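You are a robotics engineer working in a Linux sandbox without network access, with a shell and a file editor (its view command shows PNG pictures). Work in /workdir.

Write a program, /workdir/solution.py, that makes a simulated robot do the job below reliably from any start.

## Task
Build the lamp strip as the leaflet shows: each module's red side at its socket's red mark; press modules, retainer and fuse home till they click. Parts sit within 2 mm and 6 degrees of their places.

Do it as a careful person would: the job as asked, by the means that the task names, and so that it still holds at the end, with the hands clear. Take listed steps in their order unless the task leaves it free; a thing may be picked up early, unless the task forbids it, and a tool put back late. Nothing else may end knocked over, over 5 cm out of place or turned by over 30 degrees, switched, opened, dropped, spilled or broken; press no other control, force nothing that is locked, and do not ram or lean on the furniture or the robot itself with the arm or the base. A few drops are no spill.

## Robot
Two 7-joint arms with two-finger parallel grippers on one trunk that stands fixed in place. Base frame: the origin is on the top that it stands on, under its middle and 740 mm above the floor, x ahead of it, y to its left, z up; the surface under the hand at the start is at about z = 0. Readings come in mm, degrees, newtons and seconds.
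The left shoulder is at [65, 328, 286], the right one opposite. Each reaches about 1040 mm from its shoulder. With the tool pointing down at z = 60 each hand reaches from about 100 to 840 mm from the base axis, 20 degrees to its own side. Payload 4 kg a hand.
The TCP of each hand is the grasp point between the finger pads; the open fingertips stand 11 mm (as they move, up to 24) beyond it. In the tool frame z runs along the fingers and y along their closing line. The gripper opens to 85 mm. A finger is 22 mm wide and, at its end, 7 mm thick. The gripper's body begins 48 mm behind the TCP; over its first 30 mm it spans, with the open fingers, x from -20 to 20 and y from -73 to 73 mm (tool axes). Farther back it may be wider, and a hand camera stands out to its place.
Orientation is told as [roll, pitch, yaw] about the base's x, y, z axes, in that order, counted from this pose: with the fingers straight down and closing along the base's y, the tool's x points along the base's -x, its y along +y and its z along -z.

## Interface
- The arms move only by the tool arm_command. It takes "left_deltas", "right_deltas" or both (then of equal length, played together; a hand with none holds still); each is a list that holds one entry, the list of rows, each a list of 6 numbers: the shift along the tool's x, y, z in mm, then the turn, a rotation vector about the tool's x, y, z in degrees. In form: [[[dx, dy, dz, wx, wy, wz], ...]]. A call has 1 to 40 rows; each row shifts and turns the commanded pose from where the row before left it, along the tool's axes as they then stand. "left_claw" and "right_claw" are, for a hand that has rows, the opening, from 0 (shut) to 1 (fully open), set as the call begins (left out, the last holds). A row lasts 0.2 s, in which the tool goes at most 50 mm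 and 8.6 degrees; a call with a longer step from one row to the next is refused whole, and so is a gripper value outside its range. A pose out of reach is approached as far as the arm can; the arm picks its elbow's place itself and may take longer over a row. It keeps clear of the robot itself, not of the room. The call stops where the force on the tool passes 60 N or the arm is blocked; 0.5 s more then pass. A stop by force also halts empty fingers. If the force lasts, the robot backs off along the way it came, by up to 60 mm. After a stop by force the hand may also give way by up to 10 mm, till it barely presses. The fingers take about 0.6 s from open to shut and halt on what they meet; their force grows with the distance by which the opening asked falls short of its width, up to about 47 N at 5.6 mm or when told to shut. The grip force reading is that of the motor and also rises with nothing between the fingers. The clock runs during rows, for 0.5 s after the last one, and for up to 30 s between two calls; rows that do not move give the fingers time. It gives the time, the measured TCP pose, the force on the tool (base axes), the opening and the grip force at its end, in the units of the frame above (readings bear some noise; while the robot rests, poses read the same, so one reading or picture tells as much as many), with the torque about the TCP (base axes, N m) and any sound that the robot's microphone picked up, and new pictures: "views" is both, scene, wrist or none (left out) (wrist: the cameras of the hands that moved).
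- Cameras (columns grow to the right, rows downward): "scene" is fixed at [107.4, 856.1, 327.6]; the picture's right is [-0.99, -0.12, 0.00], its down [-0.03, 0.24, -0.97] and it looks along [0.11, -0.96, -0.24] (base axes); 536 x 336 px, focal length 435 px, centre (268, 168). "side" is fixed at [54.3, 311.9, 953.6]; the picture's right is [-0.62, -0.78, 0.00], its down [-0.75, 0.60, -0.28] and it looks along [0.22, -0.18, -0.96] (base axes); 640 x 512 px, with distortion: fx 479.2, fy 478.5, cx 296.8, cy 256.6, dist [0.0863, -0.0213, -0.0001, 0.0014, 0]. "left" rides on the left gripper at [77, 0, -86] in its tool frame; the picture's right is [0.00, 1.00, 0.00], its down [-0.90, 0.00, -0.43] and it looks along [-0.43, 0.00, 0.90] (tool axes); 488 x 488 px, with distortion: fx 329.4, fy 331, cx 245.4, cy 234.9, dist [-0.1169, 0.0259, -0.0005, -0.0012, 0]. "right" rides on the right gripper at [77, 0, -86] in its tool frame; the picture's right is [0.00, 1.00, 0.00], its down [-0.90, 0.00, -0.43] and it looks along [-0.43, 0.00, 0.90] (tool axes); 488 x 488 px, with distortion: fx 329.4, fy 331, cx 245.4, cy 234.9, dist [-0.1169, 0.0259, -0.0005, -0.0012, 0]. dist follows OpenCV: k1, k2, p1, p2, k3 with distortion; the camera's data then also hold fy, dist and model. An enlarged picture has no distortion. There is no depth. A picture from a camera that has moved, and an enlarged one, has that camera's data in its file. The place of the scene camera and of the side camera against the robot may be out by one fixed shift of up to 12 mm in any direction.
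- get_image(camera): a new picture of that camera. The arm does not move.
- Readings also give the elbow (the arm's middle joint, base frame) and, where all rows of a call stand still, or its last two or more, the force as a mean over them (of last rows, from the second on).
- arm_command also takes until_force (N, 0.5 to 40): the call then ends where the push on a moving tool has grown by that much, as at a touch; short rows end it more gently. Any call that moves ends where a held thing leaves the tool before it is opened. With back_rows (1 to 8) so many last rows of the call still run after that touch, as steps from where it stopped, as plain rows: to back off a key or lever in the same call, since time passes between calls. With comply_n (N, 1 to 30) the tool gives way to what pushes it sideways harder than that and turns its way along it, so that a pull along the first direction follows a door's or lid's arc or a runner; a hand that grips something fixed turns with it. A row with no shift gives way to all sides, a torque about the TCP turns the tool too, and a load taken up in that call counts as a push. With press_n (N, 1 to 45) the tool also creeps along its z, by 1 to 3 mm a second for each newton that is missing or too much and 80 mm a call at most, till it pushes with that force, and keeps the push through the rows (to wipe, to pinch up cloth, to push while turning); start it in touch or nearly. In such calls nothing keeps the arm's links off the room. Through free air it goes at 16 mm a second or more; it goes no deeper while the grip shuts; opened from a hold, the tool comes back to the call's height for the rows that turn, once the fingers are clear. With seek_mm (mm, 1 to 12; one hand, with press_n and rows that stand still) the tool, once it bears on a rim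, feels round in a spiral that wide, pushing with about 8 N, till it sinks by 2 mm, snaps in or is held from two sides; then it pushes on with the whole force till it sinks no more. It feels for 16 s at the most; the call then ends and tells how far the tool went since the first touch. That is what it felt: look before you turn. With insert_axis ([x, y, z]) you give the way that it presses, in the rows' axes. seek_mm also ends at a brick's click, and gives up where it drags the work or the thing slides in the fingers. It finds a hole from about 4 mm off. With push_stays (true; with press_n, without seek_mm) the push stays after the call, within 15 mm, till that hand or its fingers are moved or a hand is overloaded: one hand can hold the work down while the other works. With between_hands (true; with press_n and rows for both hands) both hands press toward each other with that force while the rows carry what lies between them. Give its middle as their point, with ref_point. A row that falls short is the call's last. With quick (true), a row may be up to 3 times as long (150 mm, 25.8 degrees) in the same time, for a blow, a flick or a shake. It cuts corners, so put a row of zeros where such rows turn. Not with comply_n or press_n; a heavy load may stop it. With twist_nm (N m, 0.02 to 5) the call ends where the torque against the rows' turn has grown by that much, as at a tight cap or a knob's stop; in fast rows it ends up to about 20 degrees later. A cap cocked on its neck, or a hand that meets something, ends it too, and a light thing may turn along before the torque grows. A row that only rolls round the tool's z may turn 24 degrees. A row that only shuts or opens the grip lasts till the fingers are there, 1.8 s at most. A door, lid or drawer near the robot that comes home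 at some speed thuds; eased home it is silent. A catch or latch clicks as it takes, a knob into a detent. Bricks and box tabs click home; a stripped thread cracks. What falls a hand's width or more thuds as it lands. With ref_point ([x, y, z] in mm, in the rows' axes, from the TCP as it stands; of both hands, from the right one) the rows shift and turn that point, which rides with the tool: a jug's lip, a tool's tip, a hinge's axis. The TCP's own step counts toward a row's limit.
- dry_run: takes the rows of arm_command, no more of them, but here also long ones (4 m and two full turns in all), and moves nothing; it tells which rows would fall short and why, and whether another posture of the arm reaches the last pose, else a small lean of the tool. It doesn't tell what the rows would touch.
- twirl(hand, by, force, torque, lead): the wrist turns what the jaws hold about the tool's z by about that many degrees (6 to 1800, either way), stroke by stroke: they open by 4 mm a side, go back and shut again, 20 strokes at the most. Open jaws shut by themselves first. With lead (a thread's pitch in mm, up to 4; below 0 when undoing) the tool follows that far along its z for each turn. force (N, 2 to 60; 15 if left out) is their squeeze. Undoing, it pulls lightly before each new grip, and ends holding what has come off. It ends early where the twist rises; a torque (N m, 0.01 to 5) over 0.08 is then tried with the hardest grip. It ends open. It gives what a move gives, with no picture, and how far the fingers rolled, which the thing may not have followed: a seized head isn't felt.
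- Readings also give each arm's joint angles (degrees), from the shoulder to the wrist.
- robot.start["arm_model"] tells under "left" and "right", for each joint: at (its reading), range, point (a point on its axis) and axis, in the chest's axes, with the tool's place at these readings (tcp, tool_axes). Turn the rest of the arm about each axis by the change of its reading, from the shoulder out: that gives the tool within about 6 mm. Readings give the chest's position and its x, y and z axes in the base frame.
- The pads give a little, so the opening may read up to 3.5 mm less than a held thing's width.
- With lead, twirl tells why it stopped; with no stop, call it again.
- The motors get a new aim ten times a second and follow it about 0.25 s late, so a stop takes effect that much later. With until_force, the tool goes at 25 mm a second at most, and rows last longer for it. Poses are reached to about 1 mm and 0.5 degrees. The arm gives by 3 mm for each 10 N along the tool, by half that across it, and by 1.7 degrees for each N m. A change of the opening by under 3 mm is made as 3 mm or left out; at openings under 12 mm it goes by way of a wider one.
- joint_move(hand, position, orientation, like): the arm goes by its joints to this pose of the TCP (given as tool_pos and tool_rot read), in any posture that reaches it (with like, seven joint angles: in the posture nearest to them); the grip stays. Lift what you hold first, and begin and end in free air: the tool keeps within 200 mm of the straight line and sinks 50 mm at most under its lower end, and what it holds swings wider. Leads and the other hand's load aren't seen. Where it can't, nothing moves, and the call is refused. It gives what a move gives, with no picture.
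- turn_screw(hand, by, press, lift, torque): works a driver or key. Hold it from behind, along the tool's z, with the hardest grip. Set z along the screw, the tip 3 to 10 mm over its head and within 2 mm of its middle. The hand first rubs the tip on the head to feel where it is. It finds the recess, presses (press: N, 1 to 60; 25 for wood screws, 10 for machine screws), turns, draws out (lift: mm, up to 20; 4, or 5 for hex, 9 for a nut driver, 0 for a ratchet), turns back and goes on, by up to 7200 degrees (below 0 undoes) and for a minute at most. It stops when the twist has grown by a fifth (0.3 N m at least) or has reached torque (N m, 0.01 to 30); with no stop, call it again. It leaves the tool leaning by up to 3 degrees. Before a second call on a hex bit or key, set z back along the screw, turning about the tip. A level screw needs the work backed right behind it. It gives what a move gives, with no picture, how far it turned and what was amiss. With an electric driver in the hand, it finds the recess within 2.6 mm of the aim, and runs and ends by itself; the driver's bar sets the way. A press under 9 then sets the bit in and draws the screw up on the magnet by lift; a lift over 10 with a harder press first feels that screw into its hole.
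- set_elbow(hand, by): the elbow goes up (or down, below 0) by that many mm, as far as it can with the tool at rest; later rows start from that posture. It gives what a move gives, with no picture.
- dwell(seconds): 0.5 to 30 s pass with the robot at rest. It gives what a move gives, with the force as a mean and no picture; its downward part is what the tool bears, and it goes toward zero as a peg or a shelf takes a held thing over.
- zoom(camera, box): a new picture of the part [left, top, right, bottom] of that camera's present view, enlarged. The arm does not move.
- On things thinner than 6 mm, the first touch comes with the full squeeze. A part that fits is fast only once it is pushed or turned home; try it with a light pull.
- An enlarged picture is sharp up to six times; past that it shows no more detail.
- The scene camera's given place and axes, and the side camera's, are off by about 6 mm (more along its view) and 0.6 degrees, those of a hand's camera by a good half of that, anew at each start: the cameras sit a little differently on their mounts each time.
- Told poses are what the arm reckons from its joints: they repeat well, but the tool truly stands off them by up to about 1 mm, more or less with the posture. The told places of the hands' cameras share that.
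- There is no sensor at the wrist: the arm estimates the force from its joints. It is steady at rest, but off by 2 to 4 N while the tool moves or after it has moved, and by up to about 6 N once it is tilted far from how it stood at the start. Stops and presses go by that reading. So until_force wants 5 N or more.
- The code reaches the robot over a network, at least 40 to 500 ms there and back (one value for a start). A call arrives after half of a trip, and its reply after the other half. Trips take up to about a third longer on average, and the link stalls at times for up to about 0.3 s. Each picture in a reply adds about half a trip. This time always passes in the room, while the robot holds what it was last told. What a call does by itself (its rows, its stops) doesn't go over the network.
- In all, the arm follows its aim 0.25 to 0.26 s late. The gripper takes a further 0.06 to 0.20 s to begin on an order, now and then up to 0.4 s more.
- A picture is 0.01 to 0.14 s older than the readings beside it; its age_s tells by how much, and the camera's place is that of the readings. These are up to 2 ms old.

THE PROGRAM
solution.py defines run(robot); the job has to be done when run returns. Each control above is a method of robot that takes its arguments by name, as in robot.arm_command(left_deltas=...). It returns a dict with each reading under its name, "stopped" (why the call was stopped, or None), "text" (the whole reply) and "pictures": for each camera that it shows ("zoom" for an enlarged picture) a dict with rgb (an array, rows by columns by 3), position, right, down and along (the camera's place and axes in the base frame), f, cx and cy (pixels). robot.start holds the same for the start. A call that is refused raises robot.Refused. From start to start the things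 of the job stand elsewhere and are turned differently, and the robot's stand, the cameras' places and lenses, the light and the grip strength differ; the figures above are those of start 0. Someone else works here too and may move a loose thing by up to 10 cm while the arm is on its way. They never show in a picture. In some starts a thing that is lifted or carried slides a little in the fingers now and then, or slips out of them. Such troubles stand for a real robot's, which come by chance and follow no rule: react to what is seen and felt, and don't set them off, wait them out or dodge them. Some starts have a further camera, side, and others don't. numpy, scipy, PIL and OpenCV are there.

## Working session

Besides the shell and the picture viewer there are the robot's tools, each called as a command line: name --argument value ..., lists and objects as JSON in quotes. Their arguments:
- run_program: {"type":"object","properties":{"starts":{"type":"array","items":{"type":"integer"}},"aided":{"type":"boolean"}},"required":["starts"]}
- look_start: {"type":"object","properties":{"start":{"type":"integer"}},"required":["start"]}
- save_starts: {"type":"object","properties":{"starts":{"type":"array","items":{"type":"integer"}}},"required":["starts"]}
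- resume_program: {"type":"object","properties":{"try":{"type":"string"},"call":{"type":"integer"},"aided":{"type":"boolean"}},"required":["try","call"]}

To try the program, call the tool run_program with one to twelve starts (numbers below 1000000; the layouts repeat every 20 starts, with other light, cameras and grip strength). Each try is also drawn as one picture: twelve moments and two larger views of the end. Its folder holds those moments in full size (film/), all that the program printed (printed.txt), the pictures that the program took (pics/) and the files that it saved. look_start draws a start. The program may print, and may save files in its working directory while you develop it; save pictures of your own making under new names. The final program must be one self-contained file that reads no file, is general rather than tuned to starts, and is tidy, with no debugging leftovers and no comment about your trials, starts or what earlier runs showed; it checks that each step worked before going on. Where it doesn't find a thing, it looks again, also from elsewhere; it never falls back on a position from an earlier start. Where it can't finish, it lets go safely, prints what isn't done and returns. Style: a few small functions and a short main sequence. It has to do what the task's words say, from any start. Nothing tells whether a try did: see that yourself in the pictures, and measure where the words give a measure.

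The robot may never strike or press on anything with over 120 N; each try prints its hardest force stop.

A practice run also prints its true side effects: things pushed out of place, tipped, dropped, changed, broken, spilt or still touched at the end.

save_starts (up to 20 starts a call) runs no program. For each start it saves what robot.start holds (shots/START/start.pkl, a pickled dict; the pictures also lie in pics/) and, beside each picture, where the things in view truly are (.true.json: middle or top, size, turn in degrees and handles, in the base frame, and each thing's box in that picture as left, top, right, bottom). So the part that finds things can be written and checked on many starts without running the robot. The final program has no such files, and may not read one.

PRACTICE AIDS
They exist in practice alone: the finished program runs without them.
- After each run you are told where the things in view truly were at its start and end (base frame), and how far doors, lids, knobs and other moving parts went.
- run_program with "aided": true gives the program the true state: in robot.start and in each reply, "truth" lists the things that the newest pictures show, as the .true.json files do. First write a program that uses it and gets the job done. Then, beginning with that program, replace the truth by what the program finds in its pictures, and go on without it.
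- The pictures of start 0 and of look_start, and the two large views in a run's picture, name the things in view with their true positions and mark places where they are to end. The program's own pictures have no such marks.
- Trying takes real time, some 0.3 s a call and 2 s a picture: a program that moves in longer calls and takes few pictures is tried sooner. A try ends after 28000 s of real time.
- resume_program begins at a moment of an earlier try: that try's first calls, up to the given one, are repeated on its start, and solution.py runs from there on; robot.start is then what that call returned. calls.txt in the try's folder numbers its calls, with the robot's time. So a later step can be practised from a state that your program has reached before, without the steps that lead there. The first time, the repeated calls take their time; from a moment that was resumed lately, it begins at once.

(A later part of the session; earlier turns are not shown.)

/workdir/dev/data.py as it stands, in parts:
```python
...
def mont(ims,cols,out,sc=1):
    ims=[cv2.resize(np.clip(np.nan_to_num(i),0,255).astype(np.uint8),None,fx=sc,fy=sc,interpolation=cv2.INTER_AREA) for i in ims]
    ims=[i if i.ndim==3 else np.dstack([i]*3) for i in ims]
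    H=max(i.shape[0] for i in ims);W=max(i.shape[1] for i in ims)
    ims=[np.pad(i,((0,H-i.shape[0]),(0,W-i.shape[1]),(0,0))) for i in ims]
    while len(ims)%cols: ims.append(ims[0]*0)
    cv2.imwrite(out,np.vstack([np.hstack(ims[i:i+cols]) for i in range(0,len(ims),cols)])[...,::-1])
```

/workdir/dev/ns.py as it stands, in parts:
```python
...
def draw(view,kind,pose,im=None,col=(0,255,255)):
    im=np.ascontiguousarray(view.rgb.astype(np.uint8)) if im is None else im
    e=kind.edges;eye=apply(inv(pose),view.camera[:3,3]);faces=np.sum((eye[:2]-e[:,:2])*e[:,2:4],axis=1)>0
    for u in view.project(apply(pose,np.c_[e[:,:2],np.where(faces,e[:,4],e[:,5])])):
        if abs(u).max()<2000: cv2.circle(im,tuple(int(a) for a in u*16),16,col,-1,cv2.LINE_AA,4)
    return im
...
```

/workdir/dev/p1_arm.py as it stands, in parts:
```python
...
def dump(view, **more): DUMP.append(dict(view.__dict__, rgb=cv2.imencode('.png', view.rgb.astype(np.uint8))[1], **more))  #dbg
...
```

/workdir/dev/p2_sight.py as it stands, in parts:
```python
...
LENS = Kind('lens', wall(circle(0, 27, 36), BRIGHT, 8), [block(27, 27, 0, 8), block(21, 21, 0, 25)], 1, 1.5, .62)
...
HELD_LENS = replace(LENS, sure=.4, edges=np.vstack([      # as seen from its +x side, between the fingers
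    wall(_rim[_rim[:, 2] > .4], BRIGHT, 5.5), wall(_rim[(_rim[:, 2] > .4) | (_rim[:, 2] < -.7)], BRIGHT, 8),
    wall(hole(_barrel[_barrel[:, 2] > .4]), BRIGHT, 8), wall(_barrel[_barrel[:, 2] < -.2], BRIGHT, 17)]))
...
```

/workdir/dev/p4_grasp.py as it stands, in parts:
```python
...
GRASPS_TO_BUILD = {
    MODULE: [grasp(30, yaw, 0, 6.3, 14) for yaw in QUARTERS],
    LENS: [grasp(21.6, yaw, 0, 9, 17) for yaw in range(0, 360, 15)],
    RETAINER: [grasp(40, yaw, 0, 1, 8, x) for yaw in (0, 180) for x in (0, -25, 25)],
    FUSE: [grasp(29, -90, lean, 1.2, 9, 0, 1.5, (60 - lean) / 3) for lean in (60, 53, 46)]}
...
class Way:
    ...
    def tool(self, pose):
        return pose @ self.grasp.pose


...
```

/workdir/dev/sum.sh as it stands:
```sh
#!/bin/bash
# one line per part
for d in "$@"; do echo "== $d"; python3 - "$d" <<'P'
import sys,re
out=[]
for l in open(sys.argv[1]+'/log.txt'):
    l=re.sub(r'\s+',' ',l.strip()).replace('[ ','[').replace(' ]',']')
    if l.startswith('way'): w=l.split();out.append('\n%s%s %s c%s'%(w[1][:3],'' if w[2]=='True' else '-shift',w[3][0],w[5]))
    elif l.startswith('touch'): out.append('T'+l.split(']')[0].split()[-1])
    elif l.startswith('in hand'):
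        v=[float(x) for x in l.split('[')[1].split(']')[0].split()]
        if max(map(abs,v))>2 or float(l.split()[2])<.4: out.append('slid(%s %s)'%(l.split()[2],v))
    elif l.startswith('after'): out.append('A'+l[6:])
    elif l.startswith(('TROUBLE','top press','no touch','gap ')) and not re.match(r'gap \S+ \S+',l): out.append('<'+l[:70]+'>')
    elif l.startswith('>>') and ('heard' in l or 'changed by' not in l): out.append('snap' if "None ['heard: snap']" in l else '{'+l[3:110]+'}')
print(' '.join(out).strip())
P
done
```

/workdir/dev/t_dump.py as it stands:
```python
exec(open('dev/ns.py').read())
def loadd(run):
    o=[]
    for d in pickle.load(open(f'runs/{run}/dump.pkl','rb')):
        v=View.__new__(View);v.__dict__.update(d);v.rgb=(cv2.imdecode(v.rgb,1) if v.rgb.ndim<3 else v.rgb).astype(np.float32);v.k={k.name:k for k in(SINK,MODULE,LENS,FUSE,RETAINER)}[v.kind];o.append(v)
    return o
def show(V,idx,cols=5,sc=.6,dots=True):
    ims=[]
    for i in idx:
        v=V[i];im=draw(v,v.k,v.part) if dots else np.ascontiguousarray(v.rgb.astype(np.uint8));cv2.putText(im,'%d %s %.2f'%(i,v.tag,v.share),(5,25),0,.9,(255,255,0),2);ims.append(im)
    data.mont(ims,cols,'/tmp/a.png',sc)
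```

run_program --starts '[20,21,22,23,24,25,26,27,28,29,30,31]'

```text
start 20: the program ran to its end; ended at 761 s after 419 calls; force stops 0; side effects: none; picture: runs/014_start20/film.png
truly, at the start (base frame, mm): finned heat sink middle [245.0, 90.0, 40.0], turned -90.0 degrees; frosted lens middle [209.0, -243.0, 19.0], turned 52.0 degrees; frosted lens middle [381.0, -147.0, 19.0], turned 8.0 degrees; frosted lens middle [426.0, -9.0, 19.0], turned -58.0 degrees; white lamp module middle [170.0, 295.0, 16.0], turned 132.0 degrees; white lamp module middle [288.0, 364.0, 16.0], turned 86.0 degrees; white lamp module middle [385.0, 285.0, 16.0], turned -154.0 degrees; black lens retainer middle [365.0, 90.0, 22.0], turned -90.0 degrees; yellow blade fuse middle [443.0, -118.0, 11.0], turned 47.0 degrees; lamp strip leaflet middle [586.0, 71.0, 133.0], turned -89.0 degrees; lamp strip kit board middle [305.0, 90.0, 10.0], turned -90.0 degrees; beige work t-shirt middle [325.0, 686.0, 41.0], its own corners (two of the hem, then the upper outer ends) [[189.0, 730.0, 2.0], [325.0, 705.0, 1.0], [239.0, 609.0, 3.0], [255.0, 765.0, 1.0]], the middle of its top edge [464.0, 677.0, 9.0], 13% lying open
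truly, at the end (base frame, mm): finned heat sink middle [250.0, 126.0, 40.0], turned -85.0 degrees; frosted lens middle [254.0, 87.0, 65.0], turned 2.0 degrees; frosted lens middle [249.0, 146.0, 65.0], turned 24.0 degrees; frosted lens middle [244.0, 205.0, 65.0], turned 36.0 degrees; white lamp module middle [249.0, 146.0, 48.0], turned -85.0 degrees; white lamp module middle [254.0, 86.0, 48.0], turned -85.0 degrees; white lamp module middle [244.0, 206.0, 48.0], turned -85.0 degrees; black lens retainer middle [249.0, 146.0, 66.0], turned -85.0 degrees; yellow blade fuse middle [259.0, 17.0, 59.0], turned 95.0 degrees; beige work t-shirt middle [325.0, 686.0, 41.0], its own corners (two of the hem, then the upper outer ends) [[189.0, 730.0, 2.0], [325.0, 705.0, 1.0], [239.0, 609.0, 3.0], [255.0, 765.0, 1.0]], the middle of its top edge [464.0, 677.0, 9.0], 13% lying open; lamp strip leaflet middle [586.0, 71.0, 133.0], turned -89.0 degrees; lamp strip kit board middle [305.0, 90.0, 10.0], turned -90.0 degrees
Trouble: the fuse has shifted in the fingers
Trouble: the fuse has not clicked
Trouble: no fuse is to be seen
Trouble: no fuse is to be seen
Trouble: no fuse is to be seen
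Trouble: no fuse is to be seen
Not built in: fuse (no fuse is to be seen)

start 21: the program ran to its end; ended at 520 s after 294 calls; force stops 0; side effects: none; picture: runs/014_start21/film.png
truly, at the start (base frame, mm): finned heat sink middle [295.0, 140.0, 40.0], turned -90.0 degrees; frosted lens middle [174.0, 34.0, 13.0], turned 3.0 degrees; frosted lens middle [348.0, -132.0, 19.0], turned -90.0 degrees; frosted lens middle [296.0, -45.0, 19.0], turned 41.0 degrees; white lamp module middle [230.0, 253.0, 16.0], turned -179.0 degrees; white lamp module middle [357.0, 385.0, 16.0], turned -93.0 degrees; white lamp module middle [443.0, 343.0, 16.0], turned 67.0 degrees; black lens retainer middle [415.0, 140.0, 22.0], turned -90.0 degrees; yellow blade fuse middle [486.0, -81.0, 11.0], turned 63.0 degrees; lamp strip kit board middle [355.0, 140.0, 10.0], turned -90.0 degrees; lamp strip leaflet middle [631.0, 94.0, 133.0], turned -90.0 degrees
truly, at the end (base frame, mm): finned heat sink middle [293.0, 139.0, 40.0], turned -90.0 degrees; frosted lens middle [293.0, 219.0, 65.0], turned 28.0 degrees; frosted lens middle [293.0, 99.0, 65.0], turned -42.0 degrees; frosted lens middle [293.0, 159.0, 65.0], turned 41.0 degrees; white lamp module middle [293.0, 219.0, 48.0], turned -90.0 degrees; white lamp module middle [293.0, 99.0, 48.0], turned -91.0 degrees; white lamp module middle [293.0, 159.0, 48.0], turned -90.0 degrees; black lens retainer middle [293.0, 159.0, 66.0], turned -90.0 degrees; yellow blade fuse middle [292.0, 29.0, 55.0], turned 90.0 degrees; beige work t-shirt middle [375.0, 736.0, 41.0], its own corners (two of the hem, then the upper outer ends) [[239.0, 780.0, 2.0], [375.0, 755.0, 1.0], [289.0, 659.0, 3.0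], [305.0, 815.0, 1.0]], the middle of its top edge [515.0, 727.0, 9.0], 13% lying open
The lamp strip is built.

start 22: the program ran to its end; ended at 661 s after 375 calls; force stops 0; side effects: none; picture: runs/014_start22/film.png
truly, at the start (base frame, mm): finned heat sink middle [245.0, 90.0, 40.0], turned -90.0 degrees; frosted lens middle [54.0, -94.0, 13.0], turned -40.0 degrees; frosted lens middle [303.0, -190.0, 19.0], turned 178.0 degrees; frosted lens middle [309.0, 172.0, 19.0], turned -168.0 degrees; white lamp module middle [174.0, 193.0, 16.0], turned 85.0 degrees; white lamp module middle [210.0, 323.0, 16.0], turned -124.0 degrees; white lamp module middle [355.0, 307.0, 16.0], turned -58.0 degrees; black lens retainer middle [365.0, 90.0, 22.0], turned -90.0 degrees; yellow blade fuse middle [399.0, -100.0, 11.0], turned -86.0 degrees; lamp strip leaflet middle [589.0, 103.0, 133.0], turned -90.0 degrees; lamp strip kit board middle [305.0, 90.0, 10.0], turned -90.0 degrees
truly, at the end (base frame, mm): finned heat sink middle [244.0, 84.0, 40.0], turned -90.0 degrees; frosted lens middle [244.0, 44.0, 65.0], turned -45.0 degrees; frosted lens middle [244.0, 104.0, 65.0], turned 165.0 degrees; frosted lens middle [244.0, 164.0, 65.0], turned -78.0 degrees; white lamp module middle [244.0, 104.0, 48.0], turned -90.0 degrees; white lamp module middle [244.0, 164.0, 48.0], turned -90.0 degrees; white lamp module middle [244.0, 44.0, 48.0], turned -90.0 degrees; black lens retainer middle [244.0, 104.0, 66.0], turned -90.0 degrees; yellow blade fuse middle [244.0, -26.0, 56.0], turned -90.0 degrees; beige work t-shirt middle [325.0, 686.0, 41.0], its own corners (two of the hem, then the upper outer ends) [[189.0, 730.0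, 2.0], [325.0, 705.0, 1.0], [239.0, 609.0, 3.0], [255.0, 765.0, 1.0]], the middle of its top edge [465.0, 677.0, 9.0], 13% lying open
Trouble: the heat sink is no longer where it was
The lamp strip is built.

start 23: the program ran to its end; ended at 665 s after 331 calls; force stops 0; side effects: none; picture: runs/014_start23/film.png
truly, at the start (base frame, mm): finned heat sink middle [297.0, 51.0, 40.0], turned -89.0 degrees; frosted lens middle [267.0, -249.0, 19.0], turned -157.0 degrees; frosted lens middle [400.0, -233.0, 19.0], turned 166.0 degrees; frosted lens middle [335.0, -157.0, 19.0], turned -15.0 degrees; white lamp module middle [230.0, 308.0, 16.0], turned 99.0 degrees; white lamp module middle [291.0, 329.0, 16.0], turned 177.0 degrees; white lamp module middle [412.0, 207.0, 16.0], turned -19.0 degrees; black lens retainer middle [417.0, 53.0, 22.0], turned -89.0 degrees; yellow blade fuse middle [488.0, -138.0, 11.0], turned 134.0 degrees; lamp strip leaflet middle [625.0, 40.0, 133.0], turned -90.0 degrees; lamp strip kit board middle [357.0, 52.0, 10.0], turned -89.0 degrees; beige work t-shirt middle [375.0, 636.0, 41.0], its own corners (two of the hem, then the upper outer ends) [[239.0, 680.0, 2.0], [375.0, 655.0, 1.0], [289.0, 559.0, 3.0], [305.0, 715.0, 1.0]], the middle of its top edge [515.0, 627.0, 9.0], 13% lying open
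truly, at the end (base frame, mm): finned heat sink middle [309.0, 97.0, 40.0], turned -83.0 degrees; frosted lens middle [314.0, 58.0, 65.0], turned -161.0 degrees; frosted lens middle [299.0, 176.0, 65.0], turned -92.0 degrees; frosted lens middle [307.0, 117.0, 65.0], turned 39.0 degrees; white lamp module middle [314.0, 57.0, 48.0], turned -83.0 degrees; white lamp module middle [307.0, 117.0, 48.0], turned -83.0 degrees; white lamp module middle [299.0, 176.0, 48.0], turned -82.0 degrees; black lens retainer middle [307.0, 117.0, 66.0], turned -82.0 degrees; yellow blade fuse middle [324.0, -12.0, 55.0], turned 97.0 degrees; beige work t-shirt middle [375.0, 636.0, 41.0], its own corners (two of the hem, then the upper outer ends) [[239.0, 680.0, 2.0], [375.0, 655.0, 1.0], [289.0, 559.0, 3.0], [305.0, 715.0, 1.0]], the middle of its top edge [515.0, 627.0, 9.0], 13% lying open
Trouble: the fuse has shifted in the fingers
The lamp strip is built.

start 24: the program ran to its end; ended at 545 s after 277 calls; force stops 0; side effects: none; picture: runs/014_start24/film.png
truly, at the start (base frame, mm): finned heat sink middle [295.0, 40.0, 40.0], turned -90.0 degrees; frosted lens middle [165.0, 93.0, 13.0], turned -177.0 degrees; frosted lens middle [292.0, -189.0, 19.0], turned 165.0 degrees; frosted lens middle [475.0, -35.0, 19.0], turned -3.0 degrees; white lamp module middle [216.0, 134.0, 16.0], turned -93.0 degrees; white lamp module middle [254.0, 240.0, 16.0], turned -133.0 degrees; white lamp module middle [433.0, 188.0, 16.0], turned 127.0 degrees; black lens retainer middle [415.0, 40.0, 22.0], turned -90.0 degrees; yellow blade fuse middle [418.0, -103.0, 11.0], turned 101.0 degrees; lamp strip leaflet middle [632.0, -10.0, 133.0],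 turned -88.0 degrees; lamp strip kit board middle [355.0, 40.0, 10.0], turned -90.0 degrees
truly, at the end (base frame, mm): finned heat sink middle [293.0, 38.0, 40.0], turned -90.0 degrees; frosted lens middle [293.0, 117.0, 65.0], turned -149.0 degrees; frosted lens middle [293.0, -2.0, 65.0], turned 150.0 degrees; frosted lens middle [293.0, 57.0, 65.0], turned 69.0 degrees; white lamp module middle [293.0, 58.0, 48.0], turned -90.0 degrees; white lamp module middle [293.0, 118.0, 48.0], turned -90.0 degrees; white lamp module middle [293.0, -2.0, 48.0], turned -90.0 degrees; black lens retainer middle [415.0, 40.0, 22.0], turned -90.0 degrees; yellow blade fuse middle [418.0, -103.0, 11.0], turned 102.0 degrees; beige work t-shirt middle [375.0, 636.0, 41.0], its own corners (two of the hem, then the upper outer ends) [[239.0, 680.0, 2.0], [375.0, 655.0, 1.0], [289.0, 559.0, 3.0], [305.0, 715.0, 1.0]], the middle of its top edge [515.0, 627.0, 9.0], 13% lying open; lamp strip kit board middle [355.0, 40.0, 10.0], turned -90.0 degrees; lamp strip leaflet middle [632.0, -10.0, 133.0], turned -88.0 degrees
Trouble: the lens does not sit in its place
Trouble: no lens is to be seen
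Trouble: no lens is to be seen
Trouble: no lens is to be seen
Trouble: no lens is to be seen
Trouble: no lens is to be seen
Not built in: lens, retainer, fuse (no lens is to be seen)

start 25: the program ran to its end; ended at 554 s after 314 calls; force stops 0; side effects: none; picture: runs/014_start25/film.png
truly, at the start (base frame, mm): finned heat sink middle [315.0, 41.0, 40.0], turned 81.0 degrees; frosted lens middle [194.0, -35.0, 13.0], turned 129.0 degrees; frosted lens middle [328.0, -203.0, 19.0], turned 29.0 degrees; frosted lens middle [477.0, -16.0, 19.0], turned 93.0 degrees; white lamp module middle [196.0, 184.0, 14.0], turned 81.0 degrees; white lamp module middle [291.0, 326.0, 16.0], turned -167.0 degrees; white lamp module middle [343.0, 214.0, 16.0], turned -141.0 degrees; black lens retainer middle [415.0, 40.0, 22.0], turned -90.0 degrees; yellow blade fuse middle [479.0, -125.0, 11.0], turned 140.0 degrees; lamp strip leaflet middle [631.0, 109.0, 133.0], turned -92.0 degrees; lamp strip kit board middle [355.0, 40.0, 10.0], turned -90.0 degrees
truly, at the end (base frame, mm): finned heat sink middle [313.0, 39.0, 40.0], turned 80.0 degrees; frosted lens middle [309.0, 19.0, 65.0], turned 163.0 degrees; frosted lens middle [319.0, 78.0, 65.0], turned 114.0 degrees; frosted lens middle [300.0, -41.0, 65.0], turned 144.0 degrees; white lamp module middle [309.0, 19.0, 48.0], turned 80.0 degrees; white lamp module middle [319.0, 78.0, 48.0], turned 80.0 degrees; white lamp module middle [300.0, -40.0, 48.0], turned 81.0 degrees; black lens retainer middle [309.0, 19.0, 66.0], turned -100.0 degrees; yellow blade fuse middle [331.0, 147.0, 55.0], turned -100.0 degrees; beige work t-shirt middle [375.0, 636.0, 41.0], its own corners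 (two of the hem, then the upper outer ends) [[239.0, 680.0, 2.0], [375.0, 655.0, 1.0], [289.0, 559.0, 3.0], [305.0, 715.0, 1.0]], the middle of its top edge [515.0, 627.0, 9.0], 13% lying open
Trouble: the lens has been moved
The lamp strip is built.

start 26: the program ran to its end; ended at 570 s after 296 calls; force stops 0; side effects: none; picture: runs/014_start26/film.png
truly, at the start (base frame, mm): finned heat sink middle [300.0, 95.0, 40.0], turned -90.0 degrees; frosted lens middle [161.0, 157.0, 13.0], turned -49.0 degrees; frosted lens middle [306.0, -208.0, 19.0], turned 142.0 degrees; frosted lens middle [466.0, -126.0, 19.0], turned -176.0 degrees; white lamp module middle [206.0, 233.0, 16.0], turned 150.0 degrees; white lamp module middle [263.0, 349.0, 16.0], turned 115.0 degrees; white lamp module middle [370.0, 174.0, 16.0], turned -98.0 degrees; black lens retainer middle [420.0, 96.0, 22.0], turned -90.0 degrees; yellow blade fuse middle [364.0, 65.0, 11.0], turned 27.0 degrees; lamp strip leaflet middle [627.0, 92.0, 133.0], turned -89.0 degrees; lamp strip kit board middle [360.0, 96.0, 10.0], turned -90.0 degrees; beige work t-shirt middle [375.0, 686.0, 41.0], its own corners (two of the hem, then the upper outer ends) [[239.0, 730.0, 2.0], [375.0, 705.0, 1.0], [289.0, 609.0, 3.0], [305.0, 765.0, 1.0]], the middle of its top edge [515.0, 677.0, 9.0], 13% lying open
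truly, at the end (base frame, mm): finned heat sink middle [299.0, 92.0, 40.0], turned -89.0 degrees; frosted lens middle [298.0, 172.0, 65.0], turned -31.0 degrees; frosted lens middle [299.0, 52.0, 65.0], turned 131.0 degrees; frosted lens middle [298.0, 112.0, 65.0], turned -62.0 degrees; white lamp module middle [298.0, 173.0, 48.0], turned -89.0 degrees; white lamp module middle [299.0, 52.0, 48.0], turned -89.0 degrees; white lamp module middle [298.0, 112.0, 48.0], turned -89.0 degrees; black lens retainer middle [420.0, 96.0, 22.0], turned -90.0 degrees; yellow blade fuse middle [364.0, 66.0, 11.0], turned 27.0 degrees; lamp strip kit board middle [360.0, 96.0, 10.0], turned -90.0 degrees
Trouble: the lens does not sit in its place
Trouble: no lens is to be seen
Trouble: no lens is to be seen
Trouble: no lens is to be seen
Trouble: the right hand did not arrive (None)
Trouble: no lens is to be seen
Not built in: lens, retainer, fuse (no lens is to be seen)

start 27: the program ran to its end; ended at 547 s after 321 calls; force stops 0; side effects: none; picture: runs/014_start27/film.png
truly, at the start (base frame, mm): finned heat sink middle [245.0, 90.0, 40.0], turned -90.0 degrees; frosted lens middle [178.0, -47.0, 19.0], turned -140.0 degrees; frosted lens middle [384.0, -168.0, 19.0], turned 109.0 degrees; frosted lens middle [424.0, 55.0, 19.0], turned 87.0 degrees; white lamp module middle [160.0, 206.0, 16.0], turned -141.0 degrees; white lamp module middle [291.0, 364.0, 16.0], turned 41.0 degrees; white lamp module middle [358.0, 254.0, 16.0], turned -10.0 degrees; black lens retainer middle [365.0, 90.0, 22.0], turned -90.0 degrees; yellow blade fuse middle [446.0, -68.0, 11.0], turned -22.0 degrees; lamp strip leaflet middle [582.0, 77.0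, 133.0], turned -89.0 degrees; lamp strip kit board middle [305.0, 90.0, 10.0], turned -90.0 degrees
truly, at the end (base frame, mm): finned heat sink middle [243.0, 87.0, 40.0], turned -90.0 degrees; frosted lens middle [243.0, 46.0, 65.0], turned -62.0 degrees; frosted lens middle [243.0, 106.0, 65.0], turned 128.0 degrees; frosted lens middle [243.0, 166.0, 65.0], turned 177.0 degrees; white lamp module middle [243.0, 167.0, 48.0], turned -89.0 degrees; white lamp module middle [243.0, 47.0, 48.0], turned -90.0 degrees; white lamp module middle [243.0, 107.0, 48.0], turned -90.0 degrees; black lens retainer middle [243.0, 107.0, 66.0], turned -90.0 degrees; yellow blade fuse middle [243.0, -23.0, 55.0], turned 90.0 degrees; beige work t-shirt middle [325.0, 686.0, 41.0], its own corners (two of the hem, then the upper outer ends) [[189.0, 730.0, 2.0], [325.0, 705.0, 1.0], [239.0, 609.0, 3.0], [255.0, 765.0, 1.0]], the middle of its top edge [465.0, 677.0, 9.0], 13% lying open
The lamp strip is built.

start 28: the program ran to its end; ended at 544 s after 230 calls; force stops 0; side effects: none; picture: runs/014_start28/film.png
truly, at the start (base frame, mm): finned heat sink middle [295.0, 140.0, 40.0], turned -90.0 degrees; frosted lens middle [275.0, -89.0, 19.0], turned 109.0 degrees; frosted lens middle [311.0, -207.0, 19.0], turned 63.0 degrees; frosted lens middle [470.0, 38.0, 19.0], turned 42.0 degrees; white lamp module middle [197.0, 338.0, 14.0], turned -83.0 degrees; white lamp module middle [362.0, 422.0, 16.0], turned -124.0 degrees; white lamp module middle [410.0, 296.0, 16.0], turned -38.0 degrees; black lens retainer middle [415.0, 140.0, 22.0], turned -90.0 degrees; yellow blade fuse middle [464.0, -70.0, 11.0], turned 62.0 degrees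; lamp strip leaflet middle [628.0, 119.0, 133.0], turned -88.0 degrees; lamp strip kit board middle [355.0, 140.0, 10.0], turned -90.0 degrees
truly, at the end (base frame, mm): finned heat sink middle [295.0, 140.0, 40.0], turned -90.0 degrees; frosted lens middle [275.0, -89.0, 19.0], turned 109.0 degrees; frosted lens middle [311.0, -207.0, 19.0], turned 63.0 degrees; frosted lens middle [470.0, 38.0, 19.0], turned 42.0 degrees; white lamp module middle [197.0, 338.0, 14.0], turned -83.0 degrees; white lamp module middle [295.0, 160.0, 48.0], turned -90.0 degrees; white lamp module middle [295.0, 220.0, 48.0], turned -90.0 degrees; black lens retainer middle [415.0, 140.0, 22.0], turned -90.0 degrees; yellow blade fuse middle [464.0, -70.0, 11.0], turned 62.0 degrees; beige work t-shirt middle [375.0, 736.0, 41.0], its own corners (two of the hem, then the upper outer ends) [[239.0, 780.0, 2.0], [375.0, 755.0, 1.0], [289.0, 659.0, 3.0], [305.0, 815.0, 1.0]], the middle of its top edge [515.0, 727.0, 9.0], 13% lying open
Trouble: no hand can take the module
Trouble: no hand can take the module
Trouble: no hand can take the module
Trouble: no hand can take the module
Trouble: the right hand did not arrive (None)
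Trouble: no hand can take the module
Not built in: module, lens, lens, lens, retainer, fuse (no hand can take the module)

start 29: the program ran to its end; ended at 535 s after 326 calls; force stops 0; side effects: none; picture: runs/014_start29/film.png
truly, at the start (base frame, mm): finned heat sink middle [295.0, -10.0, 40.0], turned -90.0 degrees; frosted lens middle [153.0, -117.0, 13.0], turned -133.0 degrees; frosted lens middle [370.0, -309.0, 19.0], turned 101.0 degrees; frosted lens middle [483.0, -188.0, 19.0], turned 47.0 degrees; white lamp module middle [221.0, 199.0, 16.0], turned 102.0 degrees; white lamp module middle [286.0, 232.0, 16.0], turned -109.0 degrees; white lamp module middle [425.0, 200.0, 16.0], turned 128.0 degrees; black lens retainer middle [415.0, -10.0, 22.0], turned -90.0 degrees; yellow blade fuse middle [472.0, -68.0, 11.0], turned 149.0 degrees; lamp strip leaflet middle [620.0, -13.0, 133.0], turned -89.0 degrees; lamp strip kit board middle [355.0, -10.0, 10.0], turned -90.0 degrees; beige work t-shirt middle [375.0, 586.0, 41.0], its own corners (two of the hem, then the upper outer ends) [[239.0, 630.0, 2.0], [375.0, 605.0, 1.0], [289.0, 509.0, 3.0], [305.0, 665.0, 1.0]], the middle of its top edge [515.0, 577.0, 9.0], 13% lying open
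truly, at the end (base frame, mm): finned heat sink middle [293.0, -11.0, 40.0], turned -90.0 degrees; frosted lens middle [293.0, -51.0, 65.0], turned -163.0 degrees; frosted lens middle [293.0, 8.0, 65.0], turned -164.0 degrees; frosted lens middle [293.0, 68.0, 65.0], turned 75.0 degrees; white lamp module middle [293.0, -51.0, 48.0], turned -90.0 degrees; white lamp module middle [293.0, 69.0, 48.0], turned -90.0 degrees; white lamp module middle [293.0, 9.0, 48.0], turned -90.0 degrees; black lens retainer middle [293.0, 9.0, 66.0], turned -90.0 degrees; yellow blade fuse middle [293.0, -121.0, 55.0], turned 90.0 degrees; beige work t-shirt middle [375.0, 586.0, 41.0], its own corners (two of the hem, then the upper outer ends) [[239.0, 630.0, 2.0], [375.0, 605.0, 1.0], [289.0, 509.0, 3.0], [305.0, 665.0, 1.0]], the middle of its top edge [515.0, 577.0, 9.0], 13% lying open
The lamp strip is built.

start 30: the program ran to its end; ended at 1067 s after 459 calls; force stops 0; side effects: none; picture: runs/014_start30/film.png
truly, at the start (base frame, mm): finned heat sink middle [295.0, 40.0, 40.0], turned -90.0 degrees; frosted lens middle [212.0, 7.0, 19.0], turned 55.0 degrees; frosted lens middle [454.0, -240.0, 19.0], turned 171.0 degrees; frosted lens middle [492.0, -82.0, 19.0], turned -21.0 degrees; white lamp module middle [242.0, 218.0, 16.0], turned -108.0 degrees; white lamp module middle [313.0, 273.0, 16.0], turned 10.0 degrees; white lamp module middle [418.0, 197.0, 16.0], turned -139.0 degrees; black lens retainer middle [415.0, 40.0, 22.0], turned -90.0 degrees; yellow blade fuse middle [469.0, 23.0, 11.0], turned 34.0 degrees; lamp strip kit board middle [355.0, 40.0, 10.0], turned -90.0 degrees; lamp strip leaflet middle [629.0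, 27.0, 133.0], turned -90.0 degrees
truly, at the end (base frame, mm): finned heat sink middle [293.0, 39.0, 40.0], turned -90.0 degrees; frosted lens middle [293.0, 60.0, 65.0], turned -26.0 degrees; frosted lens middle [450.0, -244.0, 19.0], turned 170.0 degrees; frosted lens middle [293.0, 119.0, 65.0], turned -72.0 degrees; white lamp module middle [293.0, 119.0, 48.0], turned -90.0 degrees; white lamp module middle [293.0, -1.0, 48.0], turned -90.0 degrees; white lamp module middle [293.0, 59.0, 48.0], turned -90.0 degrees; black lens retainer middle [415.0, 40.0, 22.0], turned -90.0 degrees; yellow blade fuse middle [469.0, 23.0, 11.0], turned 35.0 degrees; beige work t-shirt middle [375.0, 636.0, 41.0], its own corners (two of the hem, then the upper outer ends) [[239.0, 680.0, 2.0], [375.0, 655.0, 1.0], [289.0, 559.0, 3.0], [305.0, 715.0, 1.0]], the middle of its top edge [515.0, 627.0, 9.0], 13% lying open; lamp strip leaflet middle [629.0, 27.0, 133.0], turned -90.0 degrees; lamp strip kit board middle [355.0, 40.0, 10.0], turned -90.0 degrees
Trouble: the module has been moved
Trouble: the lens does not sit in its place
Trouble: the heat sink is no longer where it was
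Trouble: the heat sink is no longer where it was
Trouble: the heat sink is no longer where it was
Trouble: the heat sink is no longer where it was
Trouble: the heat sink is no longer where it was
Not built in: lens, lens, retainer, fuse (the heat sink is no longer where it was)

start 31: the program ran to its end; ended at 632 s after 292 calls; force stops 0; side effects: none; picture: runs/014_start31/film.png
truly, at the start (base frame, mm): finned heat sink middle [295.0, 40.0, 40.0], turned -90.0 degrees; frosted lens middle [236.0, -258.0, 19.0], turned -135.0 degrees; frosted lens middle [476.0, -193.0, 19.0], turned 125.0 degrees; frosted lens middle [320.0, -182.0, 19.0], turned 88.0 degrees; white lamp module middle [291.0, 205.0, 16.0], turned 61.0 degrees; white lamp module middle [355.0, 305.0, 16.0], turned 164.0 degrees; white lamp module middle [405.0, 192.0, 16.0], turned -35.0 degrees; black lens retainer middle [415.0, 40.0, 22.0], turned -90.0 degrees; yellow blade fuse middle [475.0, -49.0, 11.0], turned 117.0 degrees; lamp strip leaflet middle [629.0, 60.0, 133.0], turned -88.0 degrees; lamp strip kit board middle [355.0, 40.0, 10.0], turned -90.0 degrees
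truly, at the end (base frame, mm): finned heat sink middle [292.0, 41.0, 40.0], turned -90.0 degrees; frosted lens middle [292.0, 61.0, 65.0], turned -178.0 degrees; frosted lens middle [292.0, 1.0, 65.0], turned -175.0 degrees; frosted lens middle [292.0, 121.0, 65.0], turned 45.0 degrees; white lamp module middle [292.0, 1.0, 48.0], turned -90.0 degrees; white lamp module middle [292.0, 61.0, 48.0], turned -90.0 degrees; white lamp module middle [292.0, 121.0, 48.0], turned -90.0 degrees; black lens retainer middle [292.0, 61.0, 66.0], turned -90.0 degrees; yellow blade fuse middle [292.0, -69.0, 55.0], turned 90.0 degrees; beige work t-shirt middle [375.0, 636.0, 41.0], its own corners (two of the hem, then the upper outer ends) [[239.0, 680.0, 2.0], [375.0, 655.0, 1.0], [289.0, 559.0, 3.0], [305.0, 715.0, 1.0]], the middle of its top edge [515.0, 627.0, 9.0], 13% lying open
The lamp strip is built.
```

```bash
cd /workdir
dev/sum.sh runs/014_start{20,22,23,24,26,30} | cut -c1-330
```

```text
== runs/014_start20
mod r c4.03 T1.68 snap A0.9 [0.54 -0.61 0.12] [0.2 0.1 0.4] 
mod r c3.3 {229.8 stopped in row 8 (right hand): the force on the tool changed by as much as was asked ['heard: snap']} T-0.51 A0.93 [0.17 -0.61 0.3] [0.3 0.1 0.2] 
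mod-shift r c7.64 
mod r c1.51 {298.9 stopped in row 7 (right hand): the force on the tool changed by as much as was asked ['heard: snap']} T-0.11 A0.91 [0.16 0.1 0.31] [0.3 0.3 0.5] 
len r c0.68 T2.13 A0.81 [-0.55 -0.25 0.06] [-0.1 0.1 0.] 
len r c1.07 T8.59 T8.39 T8.92 T3.19 A0.69 [0.45 0.11 -0.12] [4.4 -2.3 -0.] 
len l c2.04 T2.48 A0.89 [-0.42 0.21 0.13] [-0.3 -0.4 0.] 
ret r c1.36 T1.23 snap A0.62 [-0.23 0.05 -0.03] [0.7 0.1 0.2] 
fus-shift r c12.82 
fus r c9.86 slid(0.25 [0.24, 0.16, 0.0]) <TROUBLE the fuse has shifted in the fingers at 535.3> 
fus r c10.95 slid(0.34 [0.53, -1.53, -0.4]) T9.52 <top press [-1.3, -3.0, 16.1] [0.78 1.16 4.73]> <top press [-3.7, -3.8, 34.2] [-0.12 1.76 4.33]> <TROUBLE the fuse has not clicked at 643.4> <TROUBLE no fuse is to be seen at 663.0> <TROUBLE no fuse is to be seen at 695.5> <TROUBLE no fuse is to be seen at 727.5> <TROUBLE no fuse
== runs/014_start22
mod r c3.0 T0.59 snap A0.96 [0.67 -0.52 0.25] [0.1 0.1 0.1] 
mod r c1.89 {241.3 stopped in row 7 (right hand): the force on the tool changed by as much as was asked ['heard: snap']} T0.31 A0.81 [0.73 -0.7 0.51] [0.2 -0. -0.3] 
mod l c3.5 T0.81 snap {292.1 None ['heard: pop']} A0.97 [-0.58 -0.35 0.84] [0.1 -0.1 -0.] 
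len r c1.81 T2.31 A0.81 [-0.61 0.02 0.31] [0.3 5.2 -0.1] 
len r c1.82 T8.52 <TROUBLE the heat sink is no longer where it was at 366.2> 
len l c1.58 T9.03 T8.74 T3.21 A0.86 [-0.13 1.4 0.18] [-0.3 0. -0.] 
len-shift l c5.23 
len l c0.95 {528.2 stopped in row 6 (left hand): the force on the tool changed by as much as was asked ['heard: snap']} T2.11 A0.89 [-0.05 0.84 -0.14] [-0.2 -0.2 0.] 
ret r c1.34 slid(0.77 [-0.01, -0.17, -2.68]) T1.36 snap A0.48 [-0.9 -0.23 0.01] [1.2 -0. -0.1] 
fus-shift l c17.05 slid(0.89 [-2.72, -0.4, -3.09]) 
fus l c8.95 T3.27 snap A0.38 [1.66 1.8 0.66] [-3.1 -0.9 0.6]
== runs/014_start23
mod l c2.11 {197.4 stopped in row 7 (left hand): the force on the tool changed by as much as was asked ['heard: snap']} T0.2 A0.94 [-0.14 -0.14 0.4] [0.3 -0.2 -0.1] 
mod r c4.12 T1.11 snap A0.94 [1.24 -0.8 0.6] [0.2 0. -0.2] 
mod r c4.96 T0.79 snap A0.93 [1.56 -0.76 -0.27] [0.3 -0.2 -0.2] 
len r c0.94 T2.5 A0.78 [-0.62 0.15 0.15] [-0.1 -0.1 0.] 
len r c1.21 T2.63 A0.81 [-0.56 -0.25 0.14] [-0.2 -0.1 0.] 
len l c1.82 T2.14 A0.92 [0.33 0.75 0.1] [-0.3 -0.1 0.] 
ret l c0.69 T2.24 snap A0.7 [1.2 0.48 0.75] [0.1 0.1 0.2] 
fus-shift l c12.38 
fus r c9.61 slid(0.3 [0.04, 0.03, 0.03]) <TROUBLE the fuse has shifted in the fingers at 536.8> 
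fus r c9.63 slid(0.45 [0.88, -2.65, -0.77]) T7.97 <top press [3.7, 0.3, 13.1] [3.62 0.78 4.17]> snap <top press [-2.4, -3.4, 26.0] [1.02 1.08 1.17]> A0.62 [0.5 1.68 0.83] [1.5 -0.4 0.8]
== runs/014_start24
mod r c2.16 T1.42 snap A0.91 [0.22 -0.33 0.46] [0.3 0. 0.3] 
mod r c1.3 T1.54 snap A0.81 [0.78 -0.75 0.48] [0.2 0. -0.] 
mod r c2.39 T1.05 snap A0.9 [0.18 -0.26 0.24] [0.1 0. 0.1] 
len r c0.62 T2.69 A0.78 [-0.31 -0.8 0.03] [-0. -0.1 -0.] 
len r c0.71 T1.88 A0.86 [-0.52 0.09 0.26] [-2.1 4.9 0.] 
len l c1.66 T8.15 T2.67 A0.78 [0.31 -0.94 -0.61] [-8.5 -2.9 0.1] <TROUBLE the lens does not sit in its place at 370.2> <TROUBLE no lens is to be seen at 391.6> <TROUBLE no lens is to be seen at 430.3> <TROUBLE no lens is to be seen at 469.2> <TROUBLE no lens is to be seen at 506.9> <TROUBLE no lens is to be seen at 544.7>
== runs/014_start26
mod r c3.88 {193.1 stopped in row 7 (right hand): the force on the tool changed by as much as was asked ['heard: snap']} T-0.63 A0.89 [0.01 -0.4 0.14] [0.2 0.1 0.2] 
mod r c1.37 T1.57 snap A0.81 [1.06 -0.56 0.44] [-0.3 -0.2 -0.1] 
mod-shift r c5.97 
mod r c1.62 T2.03 snap A0.91 [0.52 -0.33 0.53] [0.1 0.1 0.2] 
len r c0.6 T2.45 A0.94 [0.04 -0.32 0.03] [-0.2 -0.2 -0.] 
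len r c0.71 T3.23 A0.83 [-0.48 0.67 0.46] [2.9 4.7 -0.1] 
len l c1.82 T8.42 T8.26 T3.05 A0.75 [0.45 -0.3 -0.67] [-8.4 -1.8 -0.4] <TROUBLE the lens does not sit in its place at 422.7> <TROUBLE no lens is to be seen at 443.5> <TROUBLE no lens is to be seen at 481.0> <TROUBLE no lens is to be seen at 518.5> <TROUBLE the right hand did not arrive (None) at 547.8> <TROUBLE no lens is to be 
== runs/014_start30
mod r c2.09 T0.95 snap A0.91 [0.59 -0.99 0.21] [0.1 0.1 0.2] 
mod r c1.48 T1.06 snap A0.91 [1.07 -0.78 0.48] [0.2 -0. 0.] 
mod r c3.28 <TROUBLE the module has been moved at 288.6> 
mod l c1.31 T0.63 snap A0.94 [-0.95 -1.06 0.07] [0.2 -0.1 -0.] 
len l c1.53 T8.57 T8.69 T2.93 A0.89 [-0.82 0.65 0.6] [3. 4.3 0.1] 
len l c1.25 T2.26 A0.72 [0.9 0.33 -0.75] [3. -8.6 -0.1] <TROUBLE the lens does not sit in its place at 500.5> 
len r c0.69 T26.44 <TROUBLE the heat sink is no longer where it was at 589.5> 
len r c1.69 T26.64 <TROUBLE the heat sink is no longer where it was at 697.1> 
len r c1.69 T27.79 T26.46 <TROUBLE the heat sink is no longer where it was at 823.0> 
len r c1.69 T27.96 <TROUBLE the heat sink is no longer where it was at 929.3> 
len r c1.7 T26.63 T26.42 <TROUBLE the heat sink is no longer where it was at 1052.8>
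```

```bash
cd /workdir; grep -n -B12 -A3 "pop" runs/014_start22/log.txt | cut -c1-170; grep -E " 29[0-3]\.| 28[6-9]\." runs/014_start22/calls.txt; echo; grep -B9 -A22 -m1 "touch.* 8\.[0-9]*\] " runs/014_start26/log.txt | cut -c1-170
```

```text
75-  in hand 0.66 [-0.12  0.12 -0.3 ] [ 0.04  0.36 -0.29]
76-located heat sink 0.59 [244.8  88.6  38.3] -90.0 moved 1.15
77-  in hand 0.64 [-0.04  0.12 -0.04] [-0.11 -0.2   0.15]
78-  in hand 0.6 [ 0.05  0.06 -0.2 ] [0.1  0.21 0.02]
79-  miss [0.44 1.1  3.06] [-0.25 -0.39  0.13]
80-  in hand 0.64 [-0.01 -0.02  0.05] [-0.02 -0.05  0.02]
81-  miss [ 0.24 -0.26  0.55] [-0.03  0.11  0.12]
82-     >> 286.0 stopped in row 7 (left hand): the force on the tool changed by as much as was asked []
83-  in hand 0.69 [ 0.   -0.01 -0.01] [ 0.02  0.02 -0.01]
84-  touch [ 0.11 -0.11  0.81] [-0.06  0.05  0.13] [0.5, 0.7, -0.7]
85-     >> 289.5 None ['heard: snap']
86-  press [-4.0, 9.5, 45.5] 29.9 [-0.96 -1.01 -1.83]
87:     >> 292.1 None ['heard: pop']
88-  after 0.97 [-0.58 -0.35  0.84] [ 0.1 -0.1 -0. ]
89-way lens True right cost 1.81 [35.6 35.6] [310. 172.   7.] [245. 169.  53.] lean 0 [ 63.  50.   0.  81.   0.  49. -63.] [70. 43.  0. 86.  0. 51. 20.]
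90-located lens 0.89 [310.5 171.8   6. ] -0.0 moved 0.34
127 286.0 s arm_command
128 286.1 s zoom
129 289.5 s arm_command
130 292.1 s arm_command
131 293.8 s arm_command
132 293.9 s zoom

  in hand 0.66 [-0.02 -0.43  0.57] [-0.    0.55 -0.  ]
  in hand 0.75 [ 0.   -0.51  0.61] [ 0.06  0.63 -0.  ]
  miss [0.02 0.89 4.45] [-0.53 -0.02 -0.34]
  in hand 0.78 [-0.02 -0.28  0.3 ] [ 0.05  0.29 -0.  ]
  miss [ 0.3  -0.51  0.54] [-0.39  0.08  0.17]
  in hand 0.78 [ 0.02 -0.17  0.2 ] [ 0.04  0.19 -0.  ]
  miss [ 0.12 -0.21  0.48] [-0.05  0.24  0.18]
     >> 401.5 stopped in row 4 (left hand): the force on the tool changed by as much as was asked []
  in hand 0.78 [ 0.01  0.01 -0.02] [ 0.04  0.01 -0.  ]
  touch [ 0.07 -0.15  8.42] [-0.09  0.21  0.2 ] [-0.4, 0.1, 1.0]
located heat sink 0.51 [299.6  92.5  39.5] -89.4 moved 0.13
  in hand 0.66 [ 0.05  0.46 -0.7 ] [ 0.09 -0.23 -0.01]
  in hand 0.79 [-0.04 -0.42  0.63] [-0.04  0.14 -0.  ]
  miss [ 0.18 -0.08  2.96] [-0.29 -0.06 -0.19]
  in hand 0.79 [ 0.01  0.04 -0.05] [-0.03 -0.03  0.  ]
  miss [0.13 0.03 0.49] [0.23 0.18 0.34]
     >> 410.3 stopped in row 4 (left hand): the force on the tool changed by as much as was asked []
  in hand 0.81 [-0.02 -0.15  0.18] [-0.03  0.09  0.  ]
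  touch [ 0.14 -0.44  8.26] [0.13 0.21 0.32] [1.5, 0.0, 1.9]
located heat sink 0.55 [299.6  92.2  39.5] -89.5 moved 0.36
  in hand 0.69 [ 0.05 -0.29  0.53] [ 0.23 -0.   -0.01]
  in hand 0.79 [-0.03 -0.   -0.12] [-0.08  0.29  0.  ]
  miss [0.14 0.04 3.17] [-0.67  0.4  -0.01]
  in hand 0.76 [-0.01  0.27 -0.33] [-0.04 -0.15  0.  ]
  miss [0.34 0.42 0.37] [ 0.24 -0.14 -0.05]
     >> 419.6 stopped in row 6 (left hand): the force on the tool changed by as much as was asked []
  in hand 0.75 [ 0.01 -0.12  0.11] [-0.03  0.13  0.  ]
  touch [ 0.26 -0.14  3.05] [ 0.09 -0.06 -0.07] [-2.1, -1.3, 1.5]
  after 0.75 [ 0.45 -0.3  -0.67] [-8.4 -1.8 -0.4]
TROUBLE the lens does not sit in its place at 422.7
found heat sink 0.93 [299.9  92.3  38.5] -89
found retainer 0.83 [421.2  94.6  18.6] 90
```

```bash
cd /workdir; for s in 20 23; do grep -B3 -A14 "shifted in" runs/014_start$s/log.txt | grep -v ^found | cut -c1-150 | head -7; echo ...; grep -B6 -A3 -m1 "top press" runs/014_start$s/log.txt | cut -c1-150; grep "  gap" runs/014_start$s/log.txt | tail -1; done; grep -h -E "  press" runs/014_start*/log.txt | awk '{print}' | grep -E " 2[78]\.[0-9] " | cut -c1-90
```

```text
  miss [ 0.44 -0.15  0.37] [ 0.23 -0.26 -0.11]
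     >> 535.3 stopped in row 9 (right hand): the force on the tool changed by as much as was asked []
  in hand 0.25 [0.24 0.16 0.  ] [ 0.01  0.   -0.01]
TROUBLE the fuse has shifted in the fingers at 535.3
     >> 544.8 stopped in row 4 (right hand): the force on the tool changed by as much as was asked []
way fuse True right cost 10.95 [43 43] [334. 267.   6.] [259.  10.  60.] lean 60 [ 41.  66.   0.  83. -83.  59. 145.] [70. 49.  0. 84. 12. 74. 18.]
located fuse 1.0 [334.3 268.    6.9] -149.9 moved 0.53
...
  miss [ 0.36  0.09 -0.87] [ 0.13  0.09 -0.04]
     >> 620.7 stopped in row 9 (right hand): the force on the tool changed by as much as was asked []
  in hand 0.34 [ 0.53 -1.53 -0.4 ] [-0.03  0.01  0.01]
  touch [ 1.08 -0.73  9.52] [ 0.15  0.07 -0.  ] [-1.4, -0.8, 1.1]
  press [-4.1, -8.4, 46.2] 28.8 [ 0.24 -0.04  9.71]
     >> 630.9 stopped in row 4 (right hand): the force on the tool changed by as much as was asked []
  top press [-1.3, -3.0, 16.1] [0.78 1.16 4.73]
     >> 638.9 stopped in row 7 (right hand): the force on the tool changed by as much as was asked []
  top press [-3.7, -3.8, 34.2] [-0.12  1.76  4.33]
TROUBLE the fuse has not clicked at 643.4
  gap 28.8 46.0 [-0.3, 1.3, 2.3]
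  miss [-0.17 -0.17 -0.48] [-0.07 -0.32 -0.16]
     >> 536.8 stopped in row 10 (right hand): the force on the tool changed by as much as was asked []
  in hand 0.3 [0.04 0.03 0.03] [ 0.01  0.   -0.  ]
TROUBLE the fuse has shifted in the fingers at 536.8
     >> 547.3 stopped in row 4 (right hand): the force on the tool changed by as much as was asked []
way fuse True right cost 9.63 [43 43] [419. 235.   5.] [322. -16.  59.] lean 60 [ 33.  71.   0.  70. -72.  66. 136.] [64. 50.  0. 85. 17. 72. 24.]
located fuse 1.0 [419.3 234.9   5.8] -149.6 moved 0.35
...
  miss [-0.16 -0.2  -0.18] [0.05 0.17 0.2 ]
     >> 633.2 stopped in row 9 (right hand): the force on the tool changed by as much as was asked []
  in hand 0.45 [ 0.88 -2.65 -0.77] [-0.03  0.01  0.02]
  touch [ 1.34 -2.54  7.97] [0.05 0.15 0.25] [-0.7, -0.5, -1.4]
  press [-6.0, -11.8, 44.4] 29.3 [ 3.12 -2.36  7.61]
     >> 645.1 stopped in row 5 (right hand): the force on the tool changed by as much as was asked []
  top press [3.7, 0.3, 13.1] [3.62 0.78 4.17]
     >> 654.1 stopped in row 8 (right hand): the force on the tool changed by as much as was asked []
     >> 657.7 None ['heard: snap']
  top press [-2.4, -3.4, 26.0] [1.02 1.08 1.17]
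  gap 29.3 51.8 [-2.8, 0.8, 0.2]
  press [-4.1, -8.4, 46.2] 28.8 [ 0.24 -0.04  9.71]
  press [-4.9, -13.2, 44.9] 28.8 [-1.67 -8.46  4.9 ]
  press [0.2, -0.4, 41.5] 28.8 [ 1.05 -5.13 -3.41]
  press [-4.4, 7.9, 46.9] 28.7 [1.14 5.9  3.79]
  press [-5.5, -8.9, 44.2] 28.8 [ 0.35 -1.01  8.08]
  press [-3.2, -7.2, 45.9] 28.8 [-0.12 -1.04  7.25]
  press [-5.9, -7.9, 44.7] 28.8 [-0.43 -3.87  6.31]
```

```bash
cd /workdir; cat > /tmp/t.py <<'E'
exec(open('dev/t_dump.py').read())
import re
L=[]
for s in range(20,32):
    V=loadd(f'014_start{s}')
    for i,v in enumerate(V):
        if v.kind=='lens' and v.tag=='hand' and V[i-1].tag=='hover':
            # nominal: tool at grip unknown; use nominal grasp
            g=GRASPS_TO_BUILD[LENS][0].pose
            if abs(v.tool[2,2])>.999:
                v.nom=v.tool@inv(g); v.s=s; L.append(v)
                j=i
                while j+1<len(V) and V[j+1].tag in('hand','locate') : j+=1
                d=lambda w:(inv(w.tool@inv(g))@w.part)[:3,3]
                print(s,'first',d(v),'last',d(V[j]) if V[j].tag=='hand' else '',round(v.share,2))
    del V
pickle.dump([v.__dict__ for v in L],open('/tmp/L.pkl','wb'))
data.mont([draw(v,HELD_LENS,v.nom)[60:430,60:430] for v in L[::4][:8]],4,'/tmp/a.png',1)
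E
python3 /tmp/t.py
```

```text
20 first [ 0.89 -0.04  1.06] last [1.99 0.   2.37] 0.85
20 first [1.27 0.01 1.09] last [2.77 0.03 2.95] 0.85
20 first [ 0.07 -0.15  0.11] last [ 2.21 -0.06  2.91] 0.81
21 first [0.29 0.06 0.73] last [1.15 0.06 1.79] 0.79
21 first [ 1.19 -0.05  0.86] last [ 2.23 -0.05  2.17] 0.86
21 first [0.84 0.01 0.73] last [2.11 0.   2.33] 0.82
22 first [ 1.11 -0.23  0.7 ] last [ 1.82 -0.31  1.63] 0.86
22 first [ 0.8  -0.12  0.48] last [ 2.03 -0.16  2.12] 0.8
22 first [ 0.9  -0.07  0.69] last [ 2.41 -0.11  2.49] 0.84
22 first [ 0.81 -0.12  1.64] last [ 1.03 -0.1   1.76] 0.81
23 first [-0.23 -0.08  0.19] last [ 0.87 -0.06  1.66] 0.8
23 first [ 1.15 -0.08  1.19] last [ 1.56 -0.06  1.68] 0.78
23 first [ 0.01 -0.25  0.01] last [ 1.69 -0.25  2.1 ] 0.81
24 first [ 0.76  0.02 -0.16] last [ 2.22 -0.1   1.8 ] 0.81
24 first [-0.54  0.04 -1.08] last [ 1.35 -0.02  1.53] 0.85
24 first [ 0.85  0.01 -0.21] last [2.23 0.06 1.6 ] 0.82
25 first [ 0.47 -0.02  0.92] last [ 1.1  -0.    1.71] 0.8
25 first [ 0.78 -0.05  0.13] last [1.45 0.02 1.39] 0.78
25 first [ 0.24 -0.04  0.07] last [ 2.12 -0.01  2.58] 0.76
26 first [ 0.38 -0.07  0.21] last [ 1.79 -0.16  1.95] 0.82
26 first [ 0.33 -0.09  0.76] last [ 1.64 -0.19  2.35] 0.81
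26 first [-0.11 -0.15  0.64] last [ 1.45 -0.14  2.55] 0.84
27 first [-0.37  0.14 -0.35] last [1.21 0.21 2.11] 0.78
27 first [0.41 0.18 0.79] last [1.59 0.2  2.32] 0.84
27 first [0.56 0.05 0.55] last [1.82 0.01 2.19] 0.72
29 first [0.15 0.09 0.56] last [1.51 0.13 0.7 ] 0.82
29 first [0.77 0.04 0.13] last [2.33 0.08 2.19] 0.76
29 first [0.57 0.09 0.88] last [1.12 0.09 1.57] 0.75
30 first [0.87 0.08 1.04] last [2.12 0.13 2.69] 0.85
30 first [0.06 0.11 0.06] last [1.47 0.14 1.8 ] 0.71
30 first [0.8  0.14 0.66] last [1.46 0.14 1.63] 0.81
30 first [ 0.16  0.12 -0.03] last [1.15 0.1  1.31] 0.74
30 first [0.44 0.12 0.53] last [1.17 0.13 1.47] 0.8
30 first [ 0.9   0.14 -0.03] last [2.74 0.16 2.44] 0.79
30 first [0.65 0.13 0.07] last [1.62 0.11 1.36] 0.81
31 first [ 0.87 -0.25  0.62] last [ 1.89 -0.25  1.95] 0.78
31 first [ 0.66 -0.42 -0.14] last [ 2.02 -0.5   1.72] 0.75
31 first [ 0.34  0.01 -0.05] last [ 1.41 -0.06  1.38] 0.8
```

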